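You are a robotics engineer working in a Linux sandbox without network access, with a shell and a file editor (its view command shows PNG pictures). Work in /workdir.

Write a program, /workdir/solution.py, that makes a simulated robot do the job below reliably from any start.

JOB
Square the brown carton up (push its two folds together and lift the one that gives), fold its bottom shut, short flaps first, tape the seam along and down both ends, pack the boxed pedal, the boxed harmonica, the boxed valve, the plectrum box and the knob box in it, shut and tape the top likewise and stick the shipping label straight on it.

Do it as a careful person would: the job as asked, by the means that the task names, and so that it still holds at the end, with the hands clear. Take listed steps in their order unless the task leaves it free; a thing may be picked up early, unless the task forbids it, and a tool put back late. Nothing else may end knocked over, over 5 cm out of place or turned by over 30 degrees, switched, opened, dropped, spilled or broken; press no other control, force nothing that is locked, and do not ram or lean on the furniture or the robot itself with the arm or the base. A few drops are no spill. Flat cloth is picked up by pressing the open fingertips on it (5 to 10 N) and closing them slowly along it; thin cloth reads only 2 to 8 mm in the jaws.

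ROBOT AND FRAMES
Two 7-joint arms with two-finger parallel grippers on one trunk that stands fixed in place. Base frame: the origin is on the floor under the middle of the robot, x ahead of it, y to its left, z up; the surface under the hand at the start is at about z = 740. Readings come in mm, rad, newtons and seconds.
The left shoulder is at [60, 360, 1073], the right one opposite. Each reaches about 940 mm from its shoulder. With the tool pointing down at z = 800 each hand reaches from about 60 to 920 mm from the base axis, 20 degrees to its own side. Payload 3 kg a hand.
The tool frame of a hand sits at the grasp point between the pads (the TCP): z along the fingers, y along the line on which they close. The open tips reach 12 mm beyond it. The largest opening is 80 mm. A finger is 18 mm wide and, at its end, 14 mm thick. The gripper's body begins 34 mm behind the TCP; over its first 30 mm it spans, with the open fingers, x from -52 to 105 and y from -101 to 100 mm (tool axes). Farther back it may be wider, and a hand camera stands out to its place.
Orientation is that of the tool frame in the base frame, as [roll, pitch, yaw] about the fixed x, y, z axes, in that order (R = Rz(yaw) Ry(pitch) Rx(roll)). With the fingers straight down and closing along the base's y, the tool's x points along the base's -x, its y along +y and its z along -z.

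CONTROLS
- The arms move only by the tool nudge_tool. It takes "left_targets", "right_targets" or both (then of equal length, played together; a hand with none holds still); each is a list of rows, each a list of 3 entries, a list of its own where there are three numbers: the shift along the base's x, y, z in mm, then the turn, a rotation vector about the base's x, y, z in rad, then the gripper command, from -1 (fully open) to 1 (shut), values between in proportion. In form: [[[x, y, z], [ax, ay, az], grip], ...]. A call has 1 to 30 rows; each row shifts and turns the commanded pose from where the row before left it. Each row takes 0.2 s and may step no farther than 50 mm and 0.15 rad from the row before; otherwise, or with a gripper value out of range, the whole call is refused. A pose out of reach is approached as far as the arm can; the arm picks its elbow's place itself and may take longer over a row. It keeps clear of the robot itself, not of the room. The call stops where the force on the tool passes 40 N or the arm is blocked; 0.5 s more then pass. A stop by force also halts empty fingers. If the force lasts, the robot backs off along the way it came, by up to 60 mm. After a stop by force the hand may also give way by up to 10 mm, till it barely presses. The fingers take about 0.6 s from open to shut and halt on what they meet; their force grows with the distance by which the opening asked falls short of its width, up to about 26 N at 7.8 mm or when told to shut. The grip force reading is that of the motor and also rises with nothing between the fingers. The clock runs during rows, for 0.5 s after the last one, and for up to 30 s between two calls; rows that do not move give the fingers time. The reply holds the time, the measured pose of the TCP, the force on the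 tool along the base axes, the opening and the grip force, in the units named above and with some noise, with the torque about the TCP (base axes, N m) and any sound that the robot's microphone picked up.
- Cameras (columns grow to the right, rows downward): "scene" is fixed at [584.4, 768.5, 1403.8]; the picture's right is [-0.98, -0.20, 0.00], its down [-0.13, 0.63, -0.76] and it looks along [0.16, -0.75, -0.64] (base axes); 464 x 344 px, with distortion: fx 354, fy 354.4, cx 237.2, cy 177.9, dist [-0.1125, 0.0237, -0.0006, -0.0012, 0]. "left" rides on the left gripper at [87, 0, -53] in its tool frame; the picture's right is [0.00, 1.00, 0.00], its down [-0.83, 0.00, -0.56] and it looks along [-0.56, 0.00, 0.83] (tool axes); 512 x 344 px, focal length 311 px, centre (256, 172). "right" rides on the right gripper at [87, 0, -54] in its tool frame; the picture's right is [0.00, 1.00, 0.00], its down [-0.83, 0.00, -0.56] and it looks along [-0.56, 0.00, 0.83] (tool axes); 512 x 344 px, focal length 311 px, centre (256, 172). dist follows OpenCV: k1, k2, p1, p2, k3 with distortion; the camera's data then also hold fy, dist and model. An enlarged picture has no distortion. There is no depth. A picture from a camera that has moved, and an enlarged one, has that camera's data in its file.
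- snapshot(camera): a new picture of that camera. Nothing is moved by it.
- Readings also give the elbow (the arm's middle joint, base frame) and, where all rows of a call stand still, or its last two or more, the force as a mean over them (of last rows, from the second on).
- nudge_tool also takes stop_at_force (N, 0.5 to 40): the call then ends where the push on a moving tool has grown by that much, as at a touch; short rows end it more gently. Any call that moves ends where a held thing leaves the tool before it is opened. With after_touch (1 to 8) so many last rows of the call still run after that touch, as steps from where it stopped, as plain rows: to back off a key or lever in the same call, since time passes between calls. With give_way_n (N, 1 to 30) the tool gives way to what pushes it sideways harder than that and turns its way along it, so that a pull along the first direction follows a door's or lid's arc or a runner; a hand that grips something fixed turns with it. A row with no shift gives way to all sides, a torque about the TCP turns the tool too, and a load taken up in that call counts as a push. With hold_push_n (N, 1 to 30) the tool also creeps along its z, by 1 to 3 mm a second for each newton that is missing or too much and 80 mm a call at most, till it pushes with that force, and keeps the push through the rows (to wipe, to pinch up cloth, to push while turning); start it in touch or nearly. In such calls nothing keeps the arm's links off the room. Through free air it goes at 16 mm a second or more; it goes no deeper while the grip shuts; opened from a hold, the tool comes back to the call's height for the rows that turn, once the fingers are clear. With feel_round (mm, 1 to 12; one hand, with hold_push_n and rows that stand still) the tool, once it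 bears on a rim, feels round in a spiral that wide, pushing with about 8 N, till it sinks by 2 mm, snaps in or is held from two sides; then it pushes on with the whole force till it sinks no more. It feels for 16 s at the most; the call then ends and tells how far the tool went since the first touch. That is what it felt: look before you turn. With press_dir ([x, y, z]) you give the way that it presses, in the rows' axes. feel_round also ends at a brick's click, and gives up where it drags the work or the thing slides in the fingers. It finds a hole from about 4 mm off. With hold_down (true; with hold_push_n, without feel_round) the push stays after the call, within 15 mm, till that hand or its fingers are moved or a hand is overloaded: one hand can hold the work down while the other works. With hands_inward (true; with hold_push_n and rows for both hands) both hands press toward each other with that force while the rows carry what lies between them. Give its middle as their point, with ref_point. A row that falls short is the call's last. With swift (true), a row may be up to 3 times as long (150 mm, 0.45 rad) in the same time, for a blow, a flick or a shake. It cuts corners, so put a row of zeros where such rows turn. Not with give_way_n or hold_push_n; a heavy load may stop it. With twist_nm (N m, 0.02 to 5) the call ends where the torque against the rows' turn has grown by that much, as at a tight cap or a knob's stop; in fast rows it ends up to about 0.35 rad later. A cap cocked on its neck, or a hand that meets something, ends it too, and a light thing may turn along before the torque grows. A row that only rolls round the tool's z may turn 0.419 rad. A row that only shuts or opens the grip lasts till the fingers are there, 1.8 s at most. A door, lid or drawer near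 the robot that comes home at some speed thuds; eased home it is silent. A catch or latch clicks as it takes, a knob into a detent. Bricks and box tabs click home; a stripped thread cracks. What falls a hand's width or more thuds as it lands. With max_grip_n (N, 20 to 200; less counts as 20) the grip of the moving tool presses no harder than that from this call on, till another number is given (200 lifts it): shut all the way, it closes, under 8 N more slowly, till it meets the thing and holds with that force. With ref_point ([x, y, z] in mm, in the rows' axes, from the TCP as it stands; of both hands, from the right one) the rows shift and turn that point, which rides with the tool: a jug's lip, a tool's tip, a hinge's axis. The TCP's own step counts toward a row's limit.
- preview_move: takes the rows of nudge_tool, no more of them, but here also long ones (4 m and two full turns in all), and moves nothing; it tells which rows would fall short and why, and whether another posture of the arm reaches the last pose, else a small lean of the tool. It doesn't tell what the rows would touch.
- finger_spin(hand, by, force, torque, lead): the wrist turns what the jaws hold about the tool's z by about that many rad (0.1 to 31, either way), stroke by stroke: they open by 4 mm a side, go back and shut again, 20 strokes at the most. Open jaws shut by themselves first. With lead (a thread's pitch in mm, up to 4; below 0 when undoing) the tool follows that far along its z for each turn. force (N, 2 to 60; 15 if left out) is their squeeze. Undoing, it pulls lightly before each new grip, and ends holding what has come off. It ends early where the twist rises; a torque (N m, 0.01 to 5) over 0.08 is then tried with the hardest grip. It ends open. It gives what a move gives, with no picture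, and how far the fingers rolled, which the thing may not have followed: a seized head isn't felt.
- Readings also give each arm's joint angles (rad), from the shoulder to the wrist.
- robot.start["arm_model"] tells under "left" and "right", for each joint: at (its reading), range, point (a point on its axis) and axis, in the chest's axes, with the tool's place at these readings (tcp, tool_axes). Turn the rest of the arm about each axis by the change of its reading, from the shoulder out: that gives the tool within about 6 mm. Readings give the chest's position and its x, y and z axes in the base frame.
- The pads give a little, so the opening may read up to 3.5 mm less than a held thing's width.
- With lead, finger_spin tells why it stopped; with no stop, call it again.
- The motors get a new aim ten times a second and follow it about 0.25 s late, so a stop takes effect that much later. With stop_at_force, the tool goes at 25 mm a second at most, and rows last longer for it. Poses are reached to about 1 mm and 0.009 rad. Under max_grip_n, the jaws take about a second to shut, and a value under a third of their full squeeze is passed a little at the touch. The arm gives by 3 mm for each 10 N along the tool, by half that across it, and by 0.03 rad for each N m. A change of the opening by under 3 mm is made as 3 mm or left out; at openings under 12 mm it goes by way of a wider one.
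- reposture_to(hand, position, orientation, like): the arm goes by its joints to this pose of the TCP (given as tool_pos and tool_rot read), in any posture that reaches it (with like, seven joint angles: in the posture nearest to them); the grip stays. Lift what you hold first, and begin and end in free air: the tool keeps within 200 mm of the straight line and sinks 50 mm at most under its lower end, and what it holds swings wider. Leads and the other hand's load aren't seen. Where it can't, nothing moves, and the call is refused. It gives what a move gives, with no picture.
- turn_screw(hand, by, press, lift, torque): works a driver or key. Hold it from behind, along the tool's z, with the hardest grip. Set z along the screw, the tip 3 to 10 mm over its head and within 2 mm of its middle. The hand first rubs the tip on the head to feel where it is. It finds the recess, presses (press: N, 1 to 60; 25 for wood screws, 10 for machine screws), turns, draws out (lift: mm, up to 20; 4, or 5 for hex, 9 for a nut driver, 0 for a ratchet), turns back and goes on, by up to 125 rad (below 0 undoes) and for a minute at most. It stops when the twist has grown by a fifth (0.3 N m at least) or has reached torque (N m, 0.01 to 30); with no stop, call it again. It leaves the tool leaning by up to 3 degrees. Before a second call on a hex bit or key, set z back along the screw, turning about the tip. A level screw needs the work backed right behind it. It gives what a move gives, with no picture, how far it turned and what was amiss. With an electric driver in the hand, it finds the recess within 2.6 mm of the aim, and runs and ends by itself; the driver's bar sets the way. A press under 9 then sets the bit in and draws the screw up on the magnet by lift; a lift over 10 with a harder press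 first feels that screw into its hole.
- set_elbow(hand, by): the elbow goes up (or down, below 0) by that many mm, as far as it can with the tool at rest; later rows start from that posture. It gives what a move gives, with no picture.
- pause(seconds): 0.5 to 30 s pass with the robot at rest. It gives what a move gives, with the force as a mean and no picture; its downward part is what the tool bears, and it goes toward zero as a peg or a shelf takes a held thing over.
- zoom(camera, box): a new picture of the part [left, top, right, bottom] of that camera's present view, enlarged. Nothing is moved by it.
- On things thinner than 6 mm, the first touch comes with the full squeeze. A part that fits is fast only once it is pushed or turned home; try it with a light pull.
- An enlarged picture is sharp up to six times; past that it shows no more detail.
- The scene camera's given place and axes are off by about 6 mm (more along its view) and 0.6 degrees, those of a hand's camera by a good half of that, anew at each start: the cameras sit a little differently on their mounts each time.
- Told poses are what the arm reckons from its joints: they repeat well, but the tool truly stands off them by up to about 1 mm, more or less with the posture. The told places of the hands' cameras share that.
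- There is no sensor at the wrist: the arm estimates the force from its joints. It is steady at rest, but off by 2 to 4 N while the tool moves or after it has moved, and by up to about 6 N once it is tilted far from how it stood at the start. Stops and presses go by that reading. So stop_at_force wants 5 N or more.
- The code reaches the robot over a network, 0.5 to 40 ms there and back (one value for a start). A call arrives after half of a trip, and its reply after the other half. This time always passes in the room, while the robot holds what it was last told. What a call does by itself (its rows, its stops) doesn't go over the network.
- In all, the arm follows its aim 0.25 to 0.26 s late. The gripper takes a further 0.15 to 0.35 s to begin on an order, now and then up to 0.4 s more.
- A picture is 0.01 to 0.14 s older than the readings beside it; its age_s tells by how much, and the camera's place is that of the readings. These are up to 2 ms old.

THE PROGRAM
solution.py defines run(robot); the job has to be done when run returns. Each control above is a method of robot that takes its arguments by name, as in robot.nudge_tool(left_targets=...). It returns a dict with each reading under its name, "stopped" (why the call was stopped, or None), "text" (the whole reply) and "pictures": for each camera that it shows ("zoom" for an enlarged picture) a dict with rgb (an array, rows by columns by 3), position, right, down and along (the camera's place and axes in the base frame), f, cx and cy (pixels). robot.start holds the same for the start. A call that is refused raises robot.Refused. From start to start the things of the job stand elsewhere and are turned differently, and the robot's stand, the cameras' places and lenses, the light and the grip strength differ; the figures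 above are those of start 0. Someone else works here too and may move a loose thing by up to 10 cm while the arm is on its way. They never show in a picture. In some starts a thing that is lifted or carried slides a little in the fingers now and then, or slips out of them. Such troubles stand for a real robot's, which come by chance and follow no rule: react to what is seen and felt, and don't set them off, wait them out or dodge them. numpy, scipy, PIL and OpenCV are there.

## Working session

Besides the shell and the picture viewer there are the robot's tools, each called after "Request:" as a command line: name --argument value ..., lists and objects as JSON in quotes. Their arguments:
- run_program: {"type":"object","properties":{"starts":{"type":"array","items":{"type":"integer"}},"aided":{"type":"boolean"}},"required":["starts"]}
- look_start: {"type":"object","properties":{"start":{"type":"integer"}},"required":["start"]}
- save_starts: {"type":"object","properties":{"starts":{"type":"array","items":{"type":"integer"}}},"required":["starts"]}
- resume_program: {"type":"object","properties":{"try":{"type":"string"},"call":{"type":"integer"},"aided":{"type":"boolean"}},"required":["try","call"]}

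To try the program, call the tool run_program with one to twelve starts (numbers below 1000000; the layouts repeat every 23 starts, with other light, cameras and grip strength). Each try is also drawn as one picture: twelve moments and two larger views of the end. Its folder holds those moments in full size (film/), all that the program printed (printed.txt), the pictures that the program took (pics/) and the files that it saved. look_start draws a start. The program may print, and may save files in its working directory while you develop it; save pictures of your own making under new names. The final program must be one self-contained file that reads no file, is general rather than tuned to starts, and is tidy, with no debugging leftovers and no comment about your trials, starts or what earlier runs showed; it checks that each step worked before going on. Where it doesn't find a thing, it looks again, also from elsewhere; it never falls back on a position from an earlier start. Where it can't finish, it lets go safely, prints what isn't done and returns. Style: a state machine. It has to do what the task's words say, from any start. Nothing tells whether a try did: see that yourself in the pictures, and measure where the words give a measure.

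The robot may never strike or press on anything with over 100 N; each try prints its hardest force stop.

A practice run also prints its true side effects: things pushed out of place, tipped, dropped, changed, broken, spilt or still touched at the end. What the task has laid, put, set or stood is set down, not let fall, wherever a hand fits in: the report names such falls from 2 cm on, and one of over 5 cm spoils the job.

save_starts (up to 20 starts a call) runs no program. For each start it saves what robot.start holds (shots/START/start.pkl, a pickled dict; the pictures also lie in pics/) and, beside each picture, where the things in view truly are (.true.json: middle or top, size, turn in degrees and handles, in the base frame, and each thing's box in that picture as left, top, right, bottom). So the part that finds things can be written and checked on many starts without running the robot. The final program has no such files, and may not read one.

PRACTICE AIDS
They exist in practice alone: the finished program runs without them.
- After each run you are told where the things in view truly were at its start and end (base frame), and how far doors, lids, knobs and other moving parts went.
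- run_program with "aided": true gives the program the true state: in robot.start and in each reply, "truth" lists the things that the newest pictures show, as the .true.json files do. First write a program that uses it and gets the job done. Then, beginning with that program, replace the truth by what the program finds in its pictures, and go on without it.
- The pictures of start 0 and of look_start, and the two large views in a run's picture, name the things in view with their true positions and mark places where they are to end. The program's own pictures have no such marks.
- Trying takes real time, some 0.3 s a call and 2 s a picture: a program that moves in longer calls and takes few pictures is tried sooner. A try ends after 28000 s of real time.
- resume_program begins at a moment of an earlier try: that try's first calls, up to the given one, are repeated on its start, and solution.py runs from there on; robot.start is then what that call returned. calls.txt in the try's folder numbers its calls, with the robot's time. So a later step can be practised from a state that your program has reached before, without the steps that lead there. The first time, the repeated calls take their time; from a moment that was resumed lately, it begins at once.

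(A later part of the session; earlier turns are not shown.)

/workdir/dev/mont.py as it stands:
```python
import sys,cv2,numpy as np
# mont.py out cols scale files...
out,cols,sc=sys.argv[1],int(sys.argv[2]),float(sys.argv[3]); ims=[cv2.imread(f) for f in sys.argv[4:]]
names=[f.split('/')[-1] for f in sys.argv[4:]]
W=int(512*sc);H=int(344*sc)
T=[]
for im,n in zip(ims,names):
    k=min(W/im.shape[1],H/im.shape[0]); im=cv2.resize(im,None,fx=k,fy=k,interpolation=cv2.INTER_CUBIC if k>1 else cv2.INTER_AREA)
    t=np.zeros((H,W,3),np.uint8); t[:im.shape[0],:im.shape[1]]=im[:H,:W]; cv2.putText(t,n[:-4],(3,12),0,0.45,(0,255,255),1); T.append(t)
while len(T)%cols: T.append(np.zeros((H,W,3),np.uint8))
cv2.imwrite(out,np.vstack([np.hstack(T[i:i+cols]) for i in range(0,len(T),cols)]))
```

```bash
cd /workdir; cat dev/tail2.py; for s in 50 53; do echo == $s; grep -A14 "DROP tape" runs/072_start$s/log.txt | cut -c1-260; done
```

```text
# ---- development only
import sys, time
np.set_printoptions(precision=4, suppress=True, linewidth=100000)
array = np.array
class Spy:
    def __init__(s, robot):
        s.r = robot; s.start = robot.start; s.Refused = robot.Refused; s.n = 0; s.truth = {}; s.known = {}; s.pics = []; s.t = 0; s.trace = open('trace.txt', 'w')
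    def __getattr__(s, name):
        def call(**kw):
            rep = getattr(s.r, name)(**kw); s.n += 1; s.t = rep.get('time_s', s.t)
            if name == 'snapshot':
                s.pics.append((s.n, kw['camera']))
                for t in rep.get('truth') or []: s.truth[t['name']] = s.known[t['name']] = t
            fr = sys._getframe(1)
            while fr and not isinstance(fr.f_locals.get('self'), Job): fr = fr.f_back
            hands = [h for h in SIDE if h + '_targets' in kw] or list(SIDE)
            extra = [l for l in rep['text'].split('\n') if l.split(':')[0] not in rep and l.strip()]
            if 'left_tool_pos' in rep and name != 'snapshot':
                print(s.n + BASE, '%.0fs' % s.t, fr and '%s:%d' % (fr.f_code.co_name, fr.f_lineno - OFFSET), name[:3], *['%s%s F%s o%.1f g%.0f q%s' % (h[0], np.round(rep[h + '_tool_pos']).astype(int), np.round(rep[h + '_force']).astype(int), rep[h + '_opening'], rep[h + '_finger_force'], np.round(rep[h + '_joint angles'], 2)) for h in hands], (rep['stopped'] or '')[:100], *[l[:200] for l in extra], file=s.trace, flush=True)
            return rep
        return call
def fmt(v): return ','.join('%.0f' % x if abs(x) >= 10 else '%.1f' % x for x in np.ravel(v))
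def true_of(spy, name, args, got):
    T = spy.truth; c = T.get('brown carton')
    if name in ('flat', 'calibrate') and c: return vec(*placed(vec(0, -75, 0), (*c['centre'][:2], c['yaw'] + 90))[:2], c['yaw'] + 90)
    if name == 'gun' and 'red tape gun' in T: g = T['red tape gun']; return vec(*placed(vec(35, 11, 0), (*g['centre'][:2], g['yaw']))[:2], g['yaw'])
    if name in ('label', 'stuck_label') and 'shipping label' in T: g = T['shipping label']; return vec(*g['centre'][:2], wrapped(g['yaw'] + 90, 180))
    if name == 'board' and 'goods board' in T: g = T['goods board']; return vec(*g['centre'][:2], wrapped(g['yaw'] + 90, 180))
    if name == 'goods' and args[0].name in T: g = T[args[0].name]; return Block(vec(*g['centre']), rot(Z, g['yaw']) @ rot(X, g['tilt'] if g['tilt'] < 30 else 0), args[0].size)
    if name == 'carton' and c:
        k = args[0]; p = vec(*c['centre'])
        if k.stance == 'lying':
            w = [T[n]['now'] for n in ('brown carton left wall',) if n in T] + [180 - T[n]['now'] for n in ('brown carton back wall',) if n in T]
            k = replace(k, yaw=wrapped(c['yaw'] + 90, 180), skew=90 - w[0] if w else k.skew); p = p - 76.75 * sind(k.skew) * k.left
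            return replace(k, x=p[0], y=p[1])
        k = replace(k, yaw=k.yaw + wrapped(c['yaw'] - k.yaw, 180)); p = p + k.left * 76.7 * np.sign((k.point(0, 0, 0) - p) @ k.left); k = replace(k, x=p[0], y=p[1]); fl = list(k.flaps)
        for n, t in T.items():
            if 'flap' in n and abs(t['pivot'][2] - k.rim) < 20:
                d = vec(*t['pivot']) - k.point(0, 0, 0); a = vec(*t['axis'])
                fl[(0 if d @ k.near > 0 else 1) if abs(a @ k.left) > .7 else (2 if d @ k.left > 0 else 3)] = t['now']
        return replace(k, flaps=tuple(fl))
def numbers(v):
    if isinstance(v, tuple) and len(v) == 2: v = v[0]
    if isinstance(v, Carton): return vec(v.x, v.y, v.yaw, *(v.flaps if v.stance != 'lying' else ()), v.skew)
    if isinstance(v, Block): return vec(*v.centre, wrapped(math.degrees(math.atan2(v.axes[1, 0], v.axes[0, 0])), 180), math.degrees(math.acos(min(1, v.axes[2, 2]))))
    return np.ravel(np.array(v, float))
def watch(name):
    inner = getattr(Eyes, name)
    def outer(self, *args):
        spy = self.arms.robot; spy.truth = {}; spy.pics = []; t0 = time.process_time(); before = {k: v.copy() for k, v in self.mount.items()}; got = trouble = None
        try: got = inner(self, *args)
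        except Setback as e: trouble = e
        truth = true_of(spy, name, args, got); bad = got is None; text = 'FAIL' if bad else fmt(numbers(got))
        if truth is not None:
            if got is not None:
                err = numbers(got) - numbers(truth)
                if name == 'goods': err[3] = wrapped(err[3], 180)
                bad = np.abs(err).max() > 6; text += ' err ' + fmt(err) if np.abs(err).max() > 2.5 else ''
            else: text += ' true ' + fmt(numbers(truth))
        if name == 'fallen_gun':
            if got: text = fmt(got.centre) + ' x ' + fmt(got.axes[:, 0] * 10) + ' z ' + fmt(got.axes[:, 2] * 10) + ' bbox ' + fmt(got.placed(vec(-35, -11, 2)))
            g = spy.truth.get('red tape gun'); text += ' true %s yaw %.0f tilt %.0f' % (fmt(g['centre']), g['yaw'], g['tilt']) if g else ''
        if name == 'board' and got: text += ' corner ' + fmt(got[1])
        if name not in ('lies_at', 'gun_lies_at') or not got: print('     see', name, args[0].name if 'goods' in name else '', text, 'BAD' * int(bad), '#%d' % (spy.pics[0][0] + BASE) if spy.pics else '', 'x%d' % len(spy.pics), file=LOG, flush=True)
        if name != 'table_edge': print(repr(dict(name=name, args=args, pics=spy.pics, mount=before, brown=self.brown, truth=truth, cpu=time.process_time() - t0)).replace('\n', ''), file=VLOG, flush=True)
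        if CHEAT and truth is not None and name in ('carton', 'goods', 'stuck_label') and bad: return truth
        if CHEAT and name == 'tape_cover': return 1, 1, 1
        if CHEAT and name.endswith('lies_at'): return True
        if trouble: raise trouble
        return got
    setattr(Eyes, name, outer)
for _n in ('flat', 'calibrate', 'board', 'gun', 'label', 'carton', 'goods', 'tape_cover', 'stuck_label', 'lies_at', 'gun_lies_at', 'fallen_gun', 'label_lies_at'): watch(_n)
STATES = 'survey align square overbend stand turn turn_upright spread_long spread_short fold_short fold_long tidy_gun rescue_gun topple_gun drag_gun lay_gun take_gun tape return_gun check_tape pick stow put_back take_label stick_label press_label'.split()
class Stop(Exception): pass
def log_state(name):
    inner = getattr(Job, name)
    @functools.wraps(inner)
    def outer(self):
        spy = self.arms.robot
        if name in STOP or spy.n > LIMIT: raise Stop
        print('[%d] %.0fs %s' % (spy.n + BASE, spy.t, name), file=LOG, flush=True)
        d = {k: v for k, v in vars(self).items() if k not in ('arms', 'eyes', 'recover', 'survey')}
        print(repr((spy.n + BASE, name, d, self.eyes.mount, self.eyes.brown, self.arms.aim)).replace('\n', ''), file=SLOG, flush=True)
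        return inner(self)
    setattr(Job, name, outer)
for _n in STATES:
    if hasattr(Job, _n): log_state(_n)
def run(robot):
    global VLOG, SLOG, LOG
    LOG = open('log.txt', 'w')
    VLOG, SLOG = open('vision.txt', 'w'), open('states.txt', 'w')
    job = Job(Spy(robot))
    if RESUME:
        _, name, d, job.eyes.mount, job.eyes.brown, job.arms.aim = eval(RESUME); vars(job).update(d); first = [getattr(job, GOTO or name)]; survey = job.survey
        job.survey = lambda: first.pop() if first else survey(); job.survey.__name__ = 'survey'
    inner = job.recover
    def recover(state):
        print('SETBACK [%d] %s: %s' % (job.arms.robot.n + BASE, state.__name__, sys.exc_info()[1]), file=LOG, flush=True)
        if ONCE: raise Stop
        return inner(state)
    job.recover = recover
    try: job.run()
    except Stop: print('stopped for development')
== 50
DROP tape row 10 of 29 666,-165,919 o 0.0
SETBACK [238] tape: the held thing left the tool (made)
[243] 583s check_tape
     see carton  661,37,-3.9,90,88,51,51,-0.1  #246 x2
[249] 592s tidy_gun
     see gun  FAIL true 698,-73,-11 BAD #253 x3
[259] 610s rescue_gun
     see carton  661,38,-3.9,91,85,51,50,-0.0  #263 x2
     see fallen_gun  700,-84,793 x 9.2,-1.6,3.4 z 1.7,9.9,0.1 bbox 664,-76,792 true 662,-77,789 yaw -11 tilt 90  #270 x3
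[276] 636s topple_gun
SETBACK [276] topple_gun: there is no room to lay the gun over
[277] 641s rescue_gun
     see carton  661,37,-3.9,92,85,52,50,-0.0  #280 x2
     see fallen_gun  699,-86,795 x 9.2,-1.7,3.6 z 1.9,9.8,-0.2 bbox 663,-77,793 true 662,-77,789 yaw -11 tilt 90  #287 x3
[293] 665s topple_gun
== 53
DROP tape row 11 of 29 657,-276,930 o 0.0
SETBACK [219] tape: the held thing left the tool (made)
[224] 544s check_tape
     see carton  656,-20,-4.1,90,90,53,49,-0.9  #227 x2
[230] 551s tidy_gun
     see gun  FAIL true 684,-149,-12 BAD #234 x3
[240] 567s rescue_gun
     see carton  655,-20,-4.0,80,89,52,52,-0.8 err -1.9,0.4,-0.0,-10,1.3,1.1,0.5,0.1 BAD #244 x2
     see fallen_gun  681,-167,770 x 9.8,-2.1,0.5 z 0.4,-0.5,-10.0 bbox 649,-150,765 true 647,-152,767 yaw -12 tilt 176  #251 x3
[257] 594s drag_gun
[264] 614s rescue_gun
     see carton  656,-20,-4.1,78,88,52,52,-0.9 err -1.7,0.0,-0.1,-12,0.7,0.4,0.7,-0.0 BAD #268 x2
     see fallen_gun  720,-305,769 x 9.9,1.5,0.4 z 0.5,-0.3,-10.0 bbox 684,-299,765 true 683,-302,767 yaw 9 tilt 176  #275 x3
[281] 643s lay_gun
[295] 703s tidy_gun
--
DROP tape row 13 of 29 660,-261,948 o 0.0
SETBACK [747] tape: the held thing left the tool (made)
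[754] 1631s check_tape
     see carton  660,-24,-7.9,80,90,52,52,0.8 err -0.2,-0.2,0.1,-9.4,2.0,0.3,0.7,0.3 BAD #757 x2
[760] 1638s tidy_gun
     see gun  FAIL true 621,-145,-7.0 BAD #764 x3
[770] 1655s rescue_gun
     see carton  660,-24,-7.9,82,88,52,52,0.7 err -0.5,0.2,0.1,-7.1,0.3,0.6,0.9,-0.1 BAD #774 x2
     see fallen_gun  621,-153,794 x 9.8,-1.0,1.6 z -0.9,-9.9,-0.6 bbox 588,-151,777 true 585,-152,782 yaw -7 tilt 90  #782 x3
[788] 1684s topple_gun
SETBACK [789] topple_gun: stopped in row 13 (right hand): the force on the tool passed its limit at 40 N (the readings are from after the stop); the commanded pose is now the measured one
[791] 1696s rescue_gun
     see carton  661,-24,-7.9,80,88,53,52,0.6 err -0.1,0.2,0.1,-9.0,0.6,1.2,0.8,-0.1 BAD #794 x2
     see fallen_gun  618,-151,793 x 9.9,-1.0,1.3 z -1.0,-10.0,-0.1 bbox 585,-150,778 true 583,-151,782 yaw -6 tilt 90  #801 x3
[807] 1720s topple_gun
```

```bash
cd /workdir; for s in 46 47 55; do echo == $s; grep -E "DROP stow|SETBACK|see goods|fold_short|put_back" runs/072_start$s/log.txt | cut -c1-170 | tail -n +2 | head -24; done; echo == 56; sed -n '/DROP tape row 1 of/,$p' runs/072_start56/log.txt | cut -c1-200 | head -40
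```

```text
== 46
SETBACK [221] tape: the held thing left the tool (made)
     see goods boxed pedal 875,294,761,90,0.6 err 0.2,-0.9,-3.1,-0.1,0.6  #434 x2
DROP stow row 7 of 9 665,-6.4,810 o 0.0
SETBACK [448] stow: the held thing left the tool (made)
     see goods boxed pedal 661,-4.5,761,85,1.5  #459 x2
     see goods boxed harmonica 795,295,754,90,1.0 err -0.0,-0.3,-2.7,-0.2,1.0  #471 x2
DROP stow row 1 of 3 794,295,774 o 29.2
SETBACK [483] stow: the held thing left the tool (made)
[484] 1096s put_back
     see goods boxed harmonica 795,294,755,90,1.3  #509 x2
     see goods boxed harmonica 677,-7.5,790,83,0.9  #529 x2
     see goods boxed valve 725,294,756,90,0.6 err 0.3,-1.5,-3.2,-0.5,0.6  #541 x2
     see goods boxed valve 645,-3.6,783,83,2.0 err -1.5,-1.6,-10,0.1,2.0 BAD #564 x2
     see goods plectrum box 655,336,754,90,0.4  #576 x2
DROP stow row 20 of 26 659,22,954 o 0.0
SETBACK [589] stow: the held thing left the tool (made)
     see goods plectrum box 659,24,815,84,1.0  #600 x2
     see goods knob box 655,253,758,-90,0.6  #612 x2
     see goods knob box 662,18,838,84,1.5  #632 x2
[641] 1353s fold_short
SETBACK [699] tape: the long flaps do not come down level
SETBACK [741] tape: the long flaps do not come down level
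SETBACK [803] tape: the long flaps do not come down level
SETBACK [846] tape: the long flaps do not come down level
== 47
SETBACK [246] tape: the held thing left the tool (made)
     see goods boxed pedal 586,288,765,84,0.3  #409 x2
     see goods boxed pedal 665,-14,764,84,2.0  #429 x2
     see goods boxed harmonica 666,281,758,84,1.5  #441 x2
DROP stow row 18 of 23 662,10,955 o 0.0
SETBACK [454] stow: the held thing left the tool (made)
     see goods boxed harmonica 660,-2.4,795,85,3.4 err -0.3,0.6,4.5,0.8,3.4  #465 x2
     see goods boxed valve 736,273,756,84,0.7 err 0.2,0.9,-2.6,0.2,0.7  #477 x2
     see goods boxed valve 652,-12,816,84,3.6 err -0.4,3.3,2.5,-0.9,3.6  #497 x2
     see goods plectrum box 801,225,756,84,0.2  #509 x2
     see goods plectrum box 654,-35,836,83,1.7  #529 x2
     see goods knob box 809,308,759,84,0.4  #541 x2
     see goods knob box 659,9.1,845,85,0.7 err -0.4,2.1,6.1,0.2,0.7 BAD #561 x2
     see goods knob box 659,8.6,842,85,3.0 err 0.2,1.6,2.6,-0.3,3.0  #573 x2
[582] 1241s fold_short
SETBACK [636] tape: the long flaps do not come down level
SETBACK [678] tape: the long flaps do not come down level
SETBACK [738] tape: the long flaps do not come down level
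SETBACK [780] tape: the long flaps do not come down level
== 55
SETBACK [260] return_gun: the held thing left the tool (made)
     see goods boxed pedal 851,386,760,86,0.5 err 0.1,0.0,-4.1,-0.1,0.5  #375 x2
DROP stow row 2 of 27 825,386,845 o 0.0
SETBACK [388] stow: the held thing left the tool (made)
     see goods boxed pedal 824,385,759,86,0.5 err -0.7,-0.7,-4.9,-0.1,0.5  #399 x4
     see goods boxed pedal 661,24,757,85,0.2 err -0.2,-1.0,-4.5,-0.3,0.2  #425 x2
     see goods boxed harmonica 775,391,752,86,0.3 err -0.3,0.4,-4.9,-0.5,0.3  #437 x2
     see goods boxed harmonica 678,21,787,84,0.6 err -0.8,-0.7,-3.9,-0.9,0.6  #457 x2
     see goods boxed valve 702,396,754,86,0.6 err -0.2,0.1,-5.1,0.1,0.6  #469 x2
DROP stow row 3 of 26 702,396,869 o 0.0
SETBACK [482] stow: the held thing left the tool (made)
     see goods boxed valve 702,396,753,86,0.5 err 0.3,0.0,-5.8,-0.3,0.5  #493 x3
     see goods boxed valve FAIL true 647,27,792,85,0.0 BAD #519 x4
     see goods plectrum box 634,443,755,86,0.7  #537 x2
DROP stow row 17 of 29 646,197,954 o 0.0
SETBACK [550] stow: the held thing left the tool (made)
     see goods plectrum box 647,196,747,85,0.9 err -0.2,-1.4,-3.4,-0.3,0.9  #561 x4
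     see goods plectrum box FAIL true 660,-74,814,-80,8.0 BAD #587 x5
     see goods knob box 629,359,756,86,0.3  #614 x2
SETBACK [626] stow: stopped in row 8 (left hand): the force on the tool passed its limit at 42 N (the readings are from after the stop); the commanded pose is now the mea
[627] 1304s put_back
     see goods knob box 629,360,755,86,0.1 err -0.8,-0.4,-3.0,-0.2,0.1  #652 x2
     see goods knob box 634,-53,814,-81,1.6 err -0.8,-1.1,-2.9,-0.7,1.6  #672 x2
[681] 1393s fold_short
== 56
DROP tape row 1 of 29 645,-300,788 o 21.8
SETBACK [278] tape: the held thing left the tool (made)
[282] 656s return_gun
[288] 666s check_tape
     see carton  658,-19,-5.5,92,88,52,52,-0.9  #291 x2
[294] 675s tidy_gun
     see gun  708,-273,0.3  #298 x1
[298] 686s take_gun
     see carton  658,-19,-5.5,79,88,51,52,-1.1 err -2.1,0.3,0.5,-13,0.6,-0.9,0.6,-0.1 BAD #302 x2
     see gun  708,-274,0.2  #309 x1
[317] 726s tape
SETBACK [371] tape: the roller does not meet the carton
[376] 836s return_gun
[384] 856s check_tape
     see carton  FAIL true 571,77,-40,92,88,52,-36,-1.1 BAD #387 x6
SETBACK [402] check_tape: the carton is not to be seen as it should stand
[403] 900s check_tape
     see carton  FAIL true 571,77,-40,92,88,52,-36,-1.1 BAD #406 x6
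SETBACK [421] check_tape: the carton is not to be seen as it should stand
```

```bash
cd /workdir; sed -n '/^\[55[0-9]\]/,/^\[68[0-9]\]/p' runs/072_start55/log.txt | cut -c1-150 | head -30; awk '$1>=565 && $1<=628' runs/072_start55/trace.txt | grep -E "stow|pick" | sed 's/q\[[^]]*\]//g' | cut -c1-200
```

```text
[552] 1175s pick
     see carton  656,14,-5.5,-40,-39,-55,-53,2.3 err 0.3,-0.3,0.5,-0.6,2.2,-0.3,2.6,-0.0  #555 x2
     see goods plectrum box 647,196,747,85,0.9 err -0.2,-1.4,-3.4,-0.3,0.9  #561 x4
[576] 1214s stow
     see goods plectrum box FAIL true 660,-74,814,-80,8.0 BAD #587 x5
[599] 1250s pick
     see carton  644,-77,9.2,-40,-39,-73,-47,2.4 err 1.2,-0.1,0.2,-1.2,1.5,-1.5,8.9,0.1 BAD #602 x4
     see goods knob box 629,359,756,86,0.3  #614 x2
[623] 1293s stow
SETBACK [626] stow: stopped in row 8 (left hand): the force on the tool passed its limit at 42 N (the readings are from after the stop); the commanded
[627] 1304s put_back
[631] 1316s spread_long
     see carton  644,-77,9.3,-41,-39,-73,-56,2.5  #634 x2
[637] 1323s spread_short
     see carton  644,-77,9.1,-39,-40,-73,-55,2.0  #640 x2
[643] 1332s pick
     see carton  644,-77,9.2,-41,-39,-73,-55,2.4  #646 x2
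     see goods knob box 629,360,755,86,0.1 err -0.8,-0.4,-3.0,-0.2,0.1  #652 x2
[661] 1361s stow
     see goods knob box 634,-53,814,-81,1.6 err -0.8,-1.1,-2.9,-0.7,1.6  #672 x2
[675] 1386s pick
[675] 1386s spread_long
     see carton  646,-78,9.1,-39,-39,-73,-53,2.0  #678 x2
[681] 1393s fold_short
565 1198s pick:785 nud l[ 585  443 1042] F[-1 -2 -1] o79.9 g0  
566 1200s pick:785 nud l[ 585  443 1042] F[-1 -2  0] o79.9 g0  
568 1204s pick:785 nud l[643 202 899] F[ 0 -1  3] o79.9 g0  
569 1205s pick:785 nud l[643 202 898] F[-3  0  3] o79.9 g0  
571 1207s pick:792 nud l[647 196 803] F[-1  0  5] o79.9 g0  
572 1208s pick:793 nud l[647 196 802] F[ 0 -1  5] o79.9 g0  
574 1210s pick:795 nud l[646 195 783] F[-2  0  6] o50.0 g0  
575 1212s pick:796 nud l[646 196 758] F[1 0 4] o50.0 g0  
576 1214s pick:797 nud l[646 196 758] F[-2 -1  7] o34.8 g30  
577 1215s stow:849 nud l[646 196 787] F[-3  0  2] o34.8 g30  
578 1219s stow:850 nud l[669   1 875] F[-2  0  2] o34.8 g30  
579 1221s stow:852 nud l[669   1 832] F[-2 -1  3] o34.8 g30  
580 1222s stow:853 nud l[670   1 830] F[-1  0  5] o34.8 g30  stopped in row 3 (left hand): the force on the tool changed by as much as was asked; the commanded p
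581 1223s stow:853 nud l[670   2 831] F[-1  0  4] o34.8 g30  
582 1225s stow:861 nud l[670   2 831] F[-1  0  4] o44.8 g0  
583 1226s stow:863 nud l[669   1 874] F[-2 -2  4] o44.8 g0  
584 1227s stow:864 nud l[654   2 955] F[-4  1  2] o44.8 g0  
585 1231s stow:868 nud l[ 620    1 1038] F[-3  0  2] o79.9 g0  
586 1232s stow:868 nud l[ 620    1 1039] F[-2 -1  3] o79.9 g0  
588 1236s stow:868 nud l[705  11 895] F[-2  0  2] o79.9 g0  
589 1237s stow:868 nud l[705  11 896] F[-2  0  2] o79.9 g0  
591 1239s stow:868 nud l[ 696 -198  876] F[-2  3  9] o79.5 g0  
592 1240s stow:868 nud l[ 696 -198  876] F[-1  3  9] o79.2 g0  
594 1244s stow:868 nud l[476   2 966] F[-2  0  2] o79.9 g0  
595 1245s stow:868 nud l[476   1 965] F[-2  0  3] o79.9 g0  
597 1249s stow:868 nud l[ 529 -102  898] F[-3 -1  6] o79.9 g1  
598 1250s stow:868 nud l[ 529 -102  897] F[-4 -1  6] o79.9 g0  
612 1278s pick:785 nud l[ 696  395 1054] F[-3 -2  2] o79.9 g0  
613 1280s pick:785 nud l[ 697  395 1055] F[-2 -1  2] o79.9 g0  
615 1284s pick:785 nud l[631 364 912] F[-2  1  2] o79.9 g0  
616 1285s pick:785 nud l[631 364 912] F[-2  0  2] o79.9 g0  
618 1287s pick:792 nud l[628 344 810] F[-2  0  4] o79.9 g0  
619 1288s pick:793 nud l[628 344 810] F[-2  0  4] o79.9 g0  
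621 1290s pick:795 nud l[628 350 791] F[-2  0  2] o53.6 g0  
622 1291s pick:796 nud l[628 358 766] F[-2 -1  3] o53.6 g0  
623 1293s pick:797 nud l[628 358 767] F[-2  1  2] o38.9 g30  
624 1294s stow:849 nud l[628 359 797] F[-2  0  2] o38.9 g30  
625 1300s stow:850 nud l[632 -51 876] F[-2 -1  2] o38.9 g30  
626 1302s stow:852 nud l[639 -51 838] F[-3  1  2] o38.9 g30  stopped in row 8 (left hand): the force on the tool passed its limit at 42 N (the readings are from 
```

```bash
cd /workdir; awk '$1>=310 && $1<=376' runs/072_start56/trace.txt | sed 's/q\[[^]]*\]//g' | cut -c1-130 | awk 'NR<28 || NR>50'
```

```text
310 714s grasp_gun:508 nud r[ 612 -300  828] F[-1  0  0] o79.8 g0  
311 715s grasp_gun:509 nud r[ 612 -300  828] F[-1  0  0] o79.8 g0  
313 717s grasp_gun:512 nud r[ 614 -300  818] F[-1 -1 -2] o49.8 g0  
314 720s grasp_gun:513 nud r[ 630 -300  771] F[-2  0 -2] o49.8 g0  
315 722s grasp_gun:514 nud r[ 630 -300  771] F[-2  0 -2] o27.8 g0  
316 724s grasp_gun:515 nud r[ 643 -300  771] F[-1  0 -2] o27.8 g0  
317 726s grasp_gun:516 nud r[ 643 -300  771] F[ 0  0 -1] o21.9 g44  
318 729s tape:595 nud l[598 -13 994] F[-2 -1  1] o79.8 g0  
319 733s tape:597 nud l[598 -14 933] F[-1 -1 10] o59.0 g0  
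320 735s tape:599 nud l[598 -16 932] F[-8  2 23] o59.1 g0  
321 741s tape:603 nud r[ 804  -34 1028] F[-1 -3  5] o21.9 g44  
322 742s feel:582 nud r[ 794  -32 1028] F[ 0 -3  3] o21.9 g44  
323 743s feel:583 nud r[ 794  -32 1028] F[-1 -3  3] o21.9 g44  
324 744s feel:586 nud r[ 786  -32 1027] F[ 0 -3 12] o21.9 g44  
325 745s feel:586 nud r[ 784  -32 1027] F[ 1 -2 13] o21.9 g44  
326 747s feel:586 nud r[ 782  -32 1027] F[ 0 -1 12] o21.9 g44  
327 748s feel:586 nud r[ 781  -32 1027] F[ 1 -1 12] o21.9 g44  
328 749s feel:586 nud r[ 778  -32 1027] F[ 2  0 12] o21.9 g44  
329 750s feel:586 nud r[ 777  -31 1027] F[ 2 -1 11] o21.9 g44  
330 751s feel:586 nud r[ 774  -31 1027] F[ 0  0 11] o21.9 g44  
331 752s feel:586 nud r[ 772  -31 1027] F[ 1 -1 11] o21.9 g44  
332 753s feel:586 nud r[ 770  -31 1027] F[ 1 -2 12] o21.9 g44  
333 754s feel:586 nud r[ 768  -31 1027] F[ 2 -1 12] o21.9 g44  
334 756s feel:586 nud r[ 767  -31 1027] F[ 3 -1  9] o21.9 g44  
335 757s feel:586 nud r[ 767  -31 1027] F[ 8  0 11] o21.9 g44  
336 760s tape:605 nud r[ 761  -32 1089] F[ 3 -1 -4] o22.0 g44  
337 764s tape:606 nud r[ 796  -34 1118] F[ 2  0 -6] o22.4 g44  
361 813s feel:586 nud r[367   7 984] F[-6 -1 -1] o23.8 g44  
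362 814s feel:586 nud r[368   8 984] F[-5  0 -2] o23.8 g44  
363 815s feel:586 nud r[368   8 984] F[-5  1 -1] o23.8 g44  
364 816s feel:586 nud r[369   8 985] F[-5  0 -1] o23.8 g44  
365 818s feel:586 nud r[371   7 985] F[-6  0 -1] o23.6 g44  
366 819s feel:586 nud r[371   7 985] F[-5  0 -1] o23.6 g44  
367 820s feel:586 nud r[373   7 985] F[-3 -2 -1] o23.6 g44  
368 821s feel:586 nud r[374   7 984] F[-4 -1  0] o23.6 g44  
369 822s feel:586 nud r[374   7 985] F[-4 -1  0] o23.6 g44  
370 823s feel:586 nud r[375   7 985] F[-4 -1  0] o23.6 g44  
371 824s feel:586 nud r[376   7 985] F[-5 -2  0] o23.6 g44  
372 826s back_off:139 nud l[684  49 996] F[-1  1  1] o0.0 g33  
373 828s back_off:139 nud r[ 371   -7 1044] F[-4  0 -5] o21.9 g45  
374 832s recover:145 nud l[ 499  420 1069] F[-2 -2  1] o80.0 g0  
375 834s recover:145 pau l[ 499  420 1069] F[-2 -2  1] o80.0 g0  r[ 371   -7 1044] F[-3 -1 -3] o21.9 g44  
376 836s recover:145 rep l[ 500  420 1080] F[1 1 2] o80.0 g0  r[ 371   -7 1044] F[-2 -1 -2] o21.9 g44  
```

```bash
cd /workdir; awk '$1>=336 && $1<=361' runs/072_start56/trace.txt | sed 's/q\[[^]]*\]//g' | cut -c1-150; echo; grep -E "^\[|see gun|fallen" runs/072_start56/log.txt | sed -n '/tape$/,$p' | head -24 | cut -c1-160; cat dev/pics.py
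```

```text
336 760s tape:605 nud r[ 761  -32 1089] F[ 3 -1 -4] o22.0 g44  
337 764s tape:606 nud r[ 796  -34 1118] F[ 2  0 -6] o22.4 g44  
338 765s feel:582 nud r[ 796  -34 1114] F[ 3  0 -6] o22.4 g44  
339 766s feel:583 nud r[ 796  -34 1114] F[ 3  0 -6] o22.6 g44  
340 767s feel:586 nud r[ 794  -34 1114] F[ 3 -2 -4] o23.2 g44  
341 770s tape:609 nud r[ 728  -28 1115] F[ 9 -2 -5] o27.2 g44  
342 772s tape:612 set l[599 -16 932] F[-8 -1 24] o59.4 g0  r[ 726  -26 1115] F[ 9 -2 -5] o27.4 g44  
343 773s tape:614 nud l[600 -13 965] F[-4  0  1] o59.8 g0  
344 775s tape:614 pau l[600 -14 966] F[-4  0  1] o59.8 g0  r[ 724  -26 1114] F[ 0 -2 -4] o22.1 g44  
345 780s tape:615 nud l[684  40 937] F[0 1 6] o0.0 g32  
346 782s tape:617 nud l[685  39 933] F[-2  0 23] o0.0 g32  
347 788s tape:618 nud r[ 549  -10 1098] F[ 8 -1 -1] o25.9 g44  
348 794s tape:618 nud r[ 398    6 1032] F[ 2 -2  1] o23.8 g44  
349 800s tape:620 nud r[350  12 985] F[ 1 -2  0] o24.3 g44  
350 801s feel:582 nud r[351  12 984] F[-2 -3  1] o24.3 g44  
351 802s feel:583 nud r[351  12 985] F[-2 -3  1] o24.3 g44  
352 803s feel:586 nud r[358   9 985] F[-4 -2 -1] o24.0 g44  
353 804s feel:586 nud r[359   8 985] F[-6 -1 -2] o23.9 g44  
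354 805s feel:586 nud r[359   8 985] F[-4  0 -2] o23.9 g44  
355 806s feel:586 nud r[361   8 984] F[-4 -1 -2] o23.8 g44  
356 808s feel:586 nud r[362   8 985] F[-4 -1 -1] o23.8 g44  
357 809s feel:586 nud r[362   8 984] F[-4 -1 -1] o23.8 g43  
358 810s feel:586 nud r[364   8 985] F[-5 -1 -1] o23.8 g44  
359 811s feel:586 nud r[364   8 984] F[-6 -2 -1] o23.8 g44  
360 812s feel:586 nud r[366   7 985] F[-6 -1 -1] o23.8 g44  
361 813s feel:586 nud r[367   7 984] F[-6 -1 -1] o23.8 g44  

[192] 467s tape
[201] 494s return_gun
[209] 514s check_tape
[215] 522s tidy_gun
     see gun  812,-274,0.2  #220 x1
[233] 560s tidy_gun
     see gun  721,-273,-0.1  #236 x1
[249] 590s tidy_gun
     see gun  711,-273,0.1  #252 x1
[252] 595s take_gun
     see gun  711,-273,0.0  #264 x1
[272] 634s tape
[282] 656s return_gun
[288] 666s check_tape
[294] 675s tidy_gun
     see gun  708,-273,0.3  #298 x1
[298] 686s take_gun
     see gun  708,-274,0.2  #309 x1
[317] 726s tape
[376] 836s return_gun
[384] 856s check_tape
[403] 900s check_tape
"""pictures of a run by call number: pics(run) -> {call: path}; CLI: pics.py run cols scale call call ... -> tmp/m.png"""
import glob, sys, os, json, numpy as np
from PIL import Image
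def pics(run):
    run=run if os.path.isdir(run) else '/workdir/runs/'+run
    F=sorted((f for f in glob.glob(run+'/pics/*.png') if not os.path.basename(f).startswith('000')),key=lambda f:int(os.path.basename(f).split('_')[0]))
    C=[int(l.split()[0]) for l in open(run+'/calls.txt') if l.split()[-1] in('snapshot','zoom')]
    return dict(zip(C[len(C)-len(F):],F))
def load(path):
    d={k:np.array(v) if isinstance(v,list) else v for k,v in json.load(open(path[:-3]+'json')).items()}; d['rgb']=np.array(Image.open(path).convert('RGB')); return d
if __name__=='__main__':
    P=pics(sys.argv[1]); os.system('rm -f /workdir/tmp/m.png; python3 /workdir/dev/mont.py /workdir/tmp/m.png %s %s '%tuple(sys.argv[2:4])+' '.join(P[int(c)] for c in sys.argv[4:]))
```

```bash
cd /workdir; python3 dev/pics.py runs/072_start55 3 1 519 522 587 590 593 596 2>&1 | tail -2; ls runs/072_start55/pics | sed -n '/^05[12]/p;/^05[89]/p;/^5[12]/p;/^5[89]/p'
```

```text
510_left.json
510_left.png
514_left.json
514_left.png
517_left.json
517_left.png
520_left.json
520_left.png
523_left.json
523_left.png
526_left.json
526_left.png
529_left.json
529_left.png
580_left.json
580_left.png
583_left.json
583_left.png
587_left.json
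587_left.png
590_left.json
590_left.png
593_left.json
593_left.png
596_left.json
596_left.png
599_left.json
599_left.png
```

```bash
cd /workdir; python3 dev/mont.py tmp/m.png 3 1 runs/072_start55/pics/{520,523,526,587,590,593}_left.png; grep -n "snapshot" runs/072_start55/calls.txt | sed -n '/ 51[0-9] /p' | head -3; grep -E "^5(19|2[0-9]) " runs/072_start55/calls.txt
```

```text
519 1121.3 s snapshot
520 1125.1 s nudge_tool
521 1126.2 s nudge_tool
522 1126.2 s snapshot
523 1129.9 s nudge_tool
524 1131.1 s nudge_tool
525 1131.1 s snapshot
526 1134.6 s nudge_tool
527 1135.7 s nudge_tool
528 1135.7 s snapshot
529 1138.0 s nudge_tool
```

View /workdir/tmp/m.png

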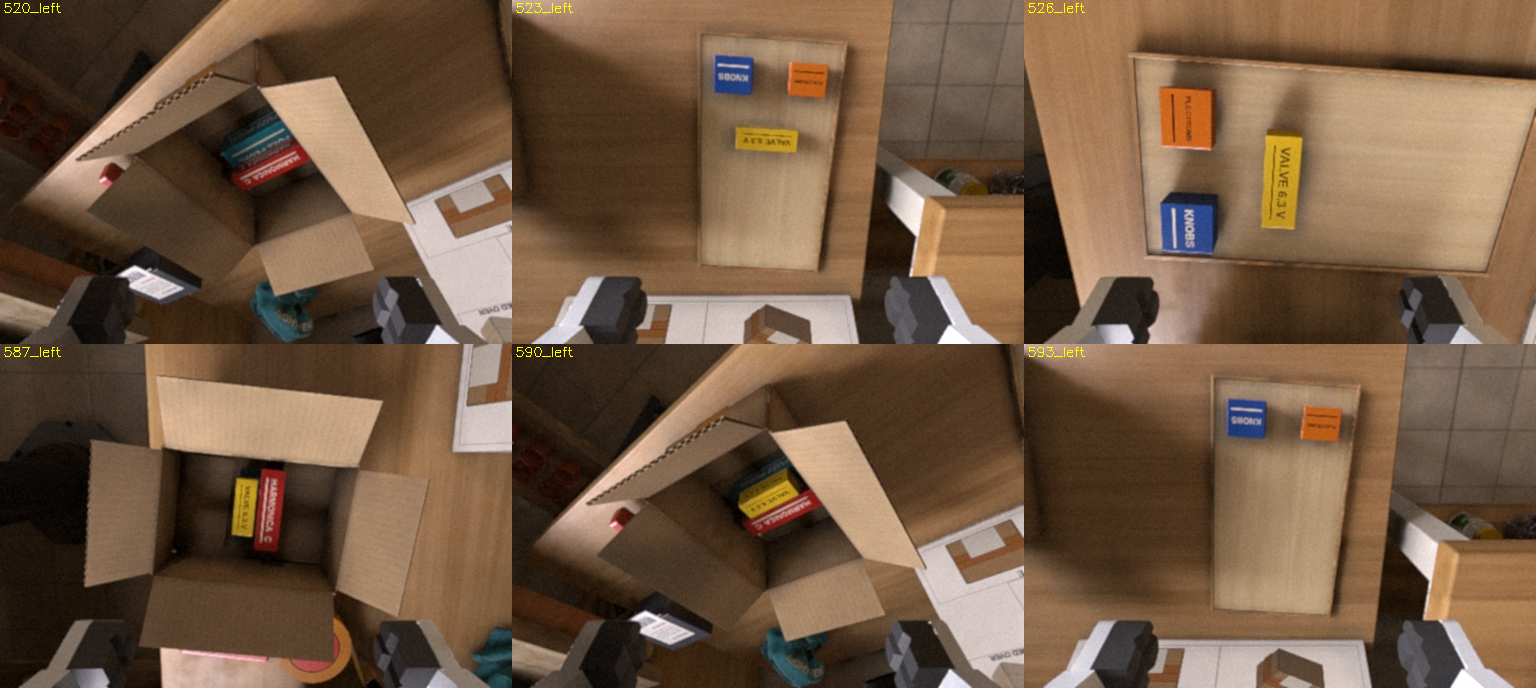

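```bash
cd /workdir; python3 dev/pics.py runs/072_start55 3 1 519 522 525 587 590 593 2>&1 | tail -2; cat dev/replay.py | head -40; cat src/p2_vision.py
```

```text
"""replay.py name[,name] runglob [firstcall] : rerun vision offline"""
import glob, sys, time, os
sys.path.insert(0,'/workdir/dev'); from pics import pics, load
for f in sorted(glob.glob('/workdir/src/p*.py')): exec(compile(open(f).read(),f,'exec'))
array=np.array; float32=np.float32; np.set_printoptions(precision=1,suppress=True,linewidth=200)
src=open('/workdir/dev/tail2.py').read(); exec(src[src.index('def fmt'):src.index('def true_of')]); exec(src[src.index('def numbers'):src.index('def watch')])
class Out(Exception): pass
class Rep(Eyes):
    def look(s,hand,*a): return s.snap(hand)
    def snap(s,hand):
        if not s.files: raise Out
        s.used+=1; return View(load(s.files.pop(0)),s.mount[hand])
def entries(pattern,names):
    for run in sorted(glob.glob('/workdir/runs/'+pattern)):
        if not os.path.exists(run+'/vision.txt'): continue
        P=pics(run); base=int(open(run+'/states.txt').read()[1:].split(',')[0])
        for l in open(run+'/vision.txt'):
            e=eval(l)
            if e['name'] in names and e['pics']:
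                E=Rep(None); E.mount=e['mount']; E.brown=e['brown']; E.files=[P[c+base] for c,_ in e['pics'] if c+base in P]; E.used=0; e['run']=os.path.basename(run); e['call']=e['pics'][0][0]+base
                yield e,E
if __name__=='__main__':
    for e,E in entries(sys.argv[2],sys.argv[1].split(',')):
        if len(sys.argv)>3 and str(e['call']) not in sys.argv[3:]: continue
        t=time.process_time()
        try: got=getattr(E,e['name'])(*e['args']); r=numbers(got)
        except (Out,Setback): got=r=None
        err=None if r is None or e['truth'] is None else r-numbers(e['truth'])
        if err is not None and e['name']=='goods': err[3]=wrapped(err[3],180)
        if err is None or np.abs(err).max()>float(os.environ.get('TOL',0)) or E.used>2:
            print(e['run'],e['call'],e['name'],getattr(e['args'][0],'name',getattr(e['args'][0],'stance','')),'FAIL' if r is None else fmt(r),'' if err is None else 'err '+fmt(err),fmt(got[1]) if e['name']=='board' and got else '','pics',E.used,'%.1fs'%(time.process_time()-t),flush=True)
# ---------------------------------------------------------------------------- pictures

class View:
    """A hand camera's picture. mount corrects the camera's told place (mm) and axes (degrees)."""

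    def __init__(self, picture, mount):
        self.picture = picture
        self.remount(mount)
        self.log = np.log(picture["rgb"].astype(np.float32) + 10)
        red, green, blue = cv2.split(self.log)
        self.channels = cv2.merge([(red + green + blue) / 3, 2 * (red - green), 2 * (green - blue)])
        self.clear = np.zeros(red.shape, np.float32)       # what the open fingers leave free
        self.clear[3:-3, 3:-3] = 1
        self.clear[int(picture["cy"]) + 90:, np.abs(np.arange(red.shape[1]) - picture["cx"]) > 108] = 0
        self.slopes = {}

    def remount(self, mount):
        told = np.array([self.picture[axis] for axis in ("right", "down", "along")])
        self.eye = self.picture["position"] + mount[:3] @ told
        self.axes = Rotation.from_rotvec(mount[3:], degrees=True).as_matrix() @ told
        self.centre = vec(self.picture["cx"], self.picture["cy"]) - 0.5

    def project(self, points):
        ahead = (points - self.eye) @ self.axes.T
        return ahead[..., :2] / np.maximum(ahead[..., 2:], 1) * self.picture["f"] + self.centre

    def on_level(self, pixels, z):
        """Where the rays through these pixels meet the height z."""
        rays = (pixels - self.centre) / self.picture["f"] @ self.axes[:2] + self.axes[2]
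        return self.eye + rays * (z - self.eye[2]) / rays[..., 2:]

    def sample(self, image, pixels):
        flat = pixels.reshape(-1, 2).astype(np.float32)
        grid = np.pad(flat, ((0, -len(flat) % 256), (0, 0))).reshape(-1, 256, 2)
        values = cv2.remap(image, grid, None, cv2.INTER_LINEAR).reshape(grid.size // 2, -1)
        return values[:len(flat)].reshape(pixels.shape[:-1] + image.shape[2:])

    def shows(self, pixels):
        return self.sample(self.clear, pixels) > 0.9

    def contrast(self, strokes, blur, samples=8):
        """How strong an edge runs along each stroke (a pair of pixels)."""
        if blur not in self.slopes:
            smooth = cv2.GaussianBlur(self.channels, (0, 0), blur)
            self.slopes[blur] = [slope * self.clear[..., None] * blur for slope in np.gradient(smooth, axis=(1, 0))]
        start, end = strokes[..., :1, :], strokes[..., 1:, :]
        pixels = start + (end - start) * ((np.arange(samples) + 0.5) / samples)[:, None]
        across = normals(strokes)
        step = sum(self.sample(slope, pixels).mean(-2) * across[..., i:i + 1]
                   for i, slope in enumerate(self.slopes[blur]))
        return np.linalg.norm(step, axis=-1)


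def normals(strokes):
    along = strokes[..., 1, :] - strokes[..., 0, :]
    return unit(np.stack([-along[..., 1], along[..., 0]], -1) + 1e-9)


def cut_up(edges, length):
    """Edges (pairs of points) cut into pieces of about this length."""
    pieces = []
    for start, end in edges:
        marks = np.linspace(start, end, max(1, round(math.dist(start, end) / length)) + 1)
        pieces += zip(marks, marks[1:])
    return np.array(pieces).reshape(-1, 2, 3)


def search(view, pieces, guess, reach, turn, step=3.0, tries=6):
    """Score and pose (x, y, yaw), within reach and turn of the guess, at which the pieces lie best on edges."""
    radius = np.linalg.norm(pieces[..., :2], axis=-1).max()
    scale = view.picture["f"] / np.linalg.norm(placed(pieces.mean((0, 1)), guess) - view.eye)
    blur = round(max(1.0, 0.5 * step * scale), 1)
    offsets = np.arange(-round(reach / step), round(reach / step) + 1) * step
    shifts = np.array([(guess[0] + x, guess[1] + y, 0) for x in offsets for y in offsets])
    found = []
    for yaw in guess[2] + np.linspace(-turn, turn, 2 * math.ceil(math.radians(turn) * radius / step / 1.4) + 1):
        strokes = view.project(placed(pieces, (0, 0, yaw)) + shifts[:, None, None])
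        scores = np.log(view.contrast(strokes, blur, 3 if step > 3 else 6) + 0.008).mean(-1)
        for _ in range(2):
            best = scores.argmax()
            found.append((scores[best], vec(*shifts[best, :2], yaw)))
            scores[np.linalg.norm(shifts - shifts[best], axis=1) < 3 * step] = -np.inf
    found.sort(key=lambda entry: -entry[0])
    if step <= 1.5:
        return found[0]
    finer = math.degrees(1.5 * step / radius)
    return max((search(view, pieces, pose, step, finer, step / 2, 1) for _, pose in found[:tries]),
               key=lambda entry: entry[0])


def adjust(views, strokes_at, start, spread, reaches=(3, 2, 1.5)):
    """Fit parameters so that strokes_at(parameters), one array for each view, lie on the pictures' edges.

    spread is how far each parameter may be expected to be from start. Returns the parameters and the
    share of the strokes that found an edge.
    """
    values = start
    for reach in reaches:
        shifts = np.linspace(-reach, reach, int(8 * reach) + 1)
        strokes = strokes_at(values)
        strength = np.hstack([view.contrast(own + shifts[:, None, None, None] * normals(own)[:, None], 0.9)
                              for view, own in zip(views, strokes)])
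        shown = np.hstack([view.shows(own).all(-1) for view, own in zip(views, strokes)])
        peak = strength.argmax(0)
        found = shown & (peak > 0) & (peak < len(shifts) - 1) & (strength.max(0) > 0.012)
        across = normals(np.vstack(strokes))
        edge = np.vstack(strokes).mean(1) + shifts[peak, None] * across
        weight = found * np.sqrt(np.minimum(strength.max(0) / 0.06, 1))

        def misses(trial):
            return ((np.vstack(strokes_at(trial)).mean(1) - edge) * across).sum(1)

        values = least_squares(lambda trial: np.r_[weight * misses(trial), 0.3 * (trial - start) / spread],
                               values, loss="soft_l1", f_scale=0.4, x_scale=spread).x
    return values, (found & (np.abs(misses(values)) < 1)).sum() / max(shown.sum(), len(shown) / 2)
```

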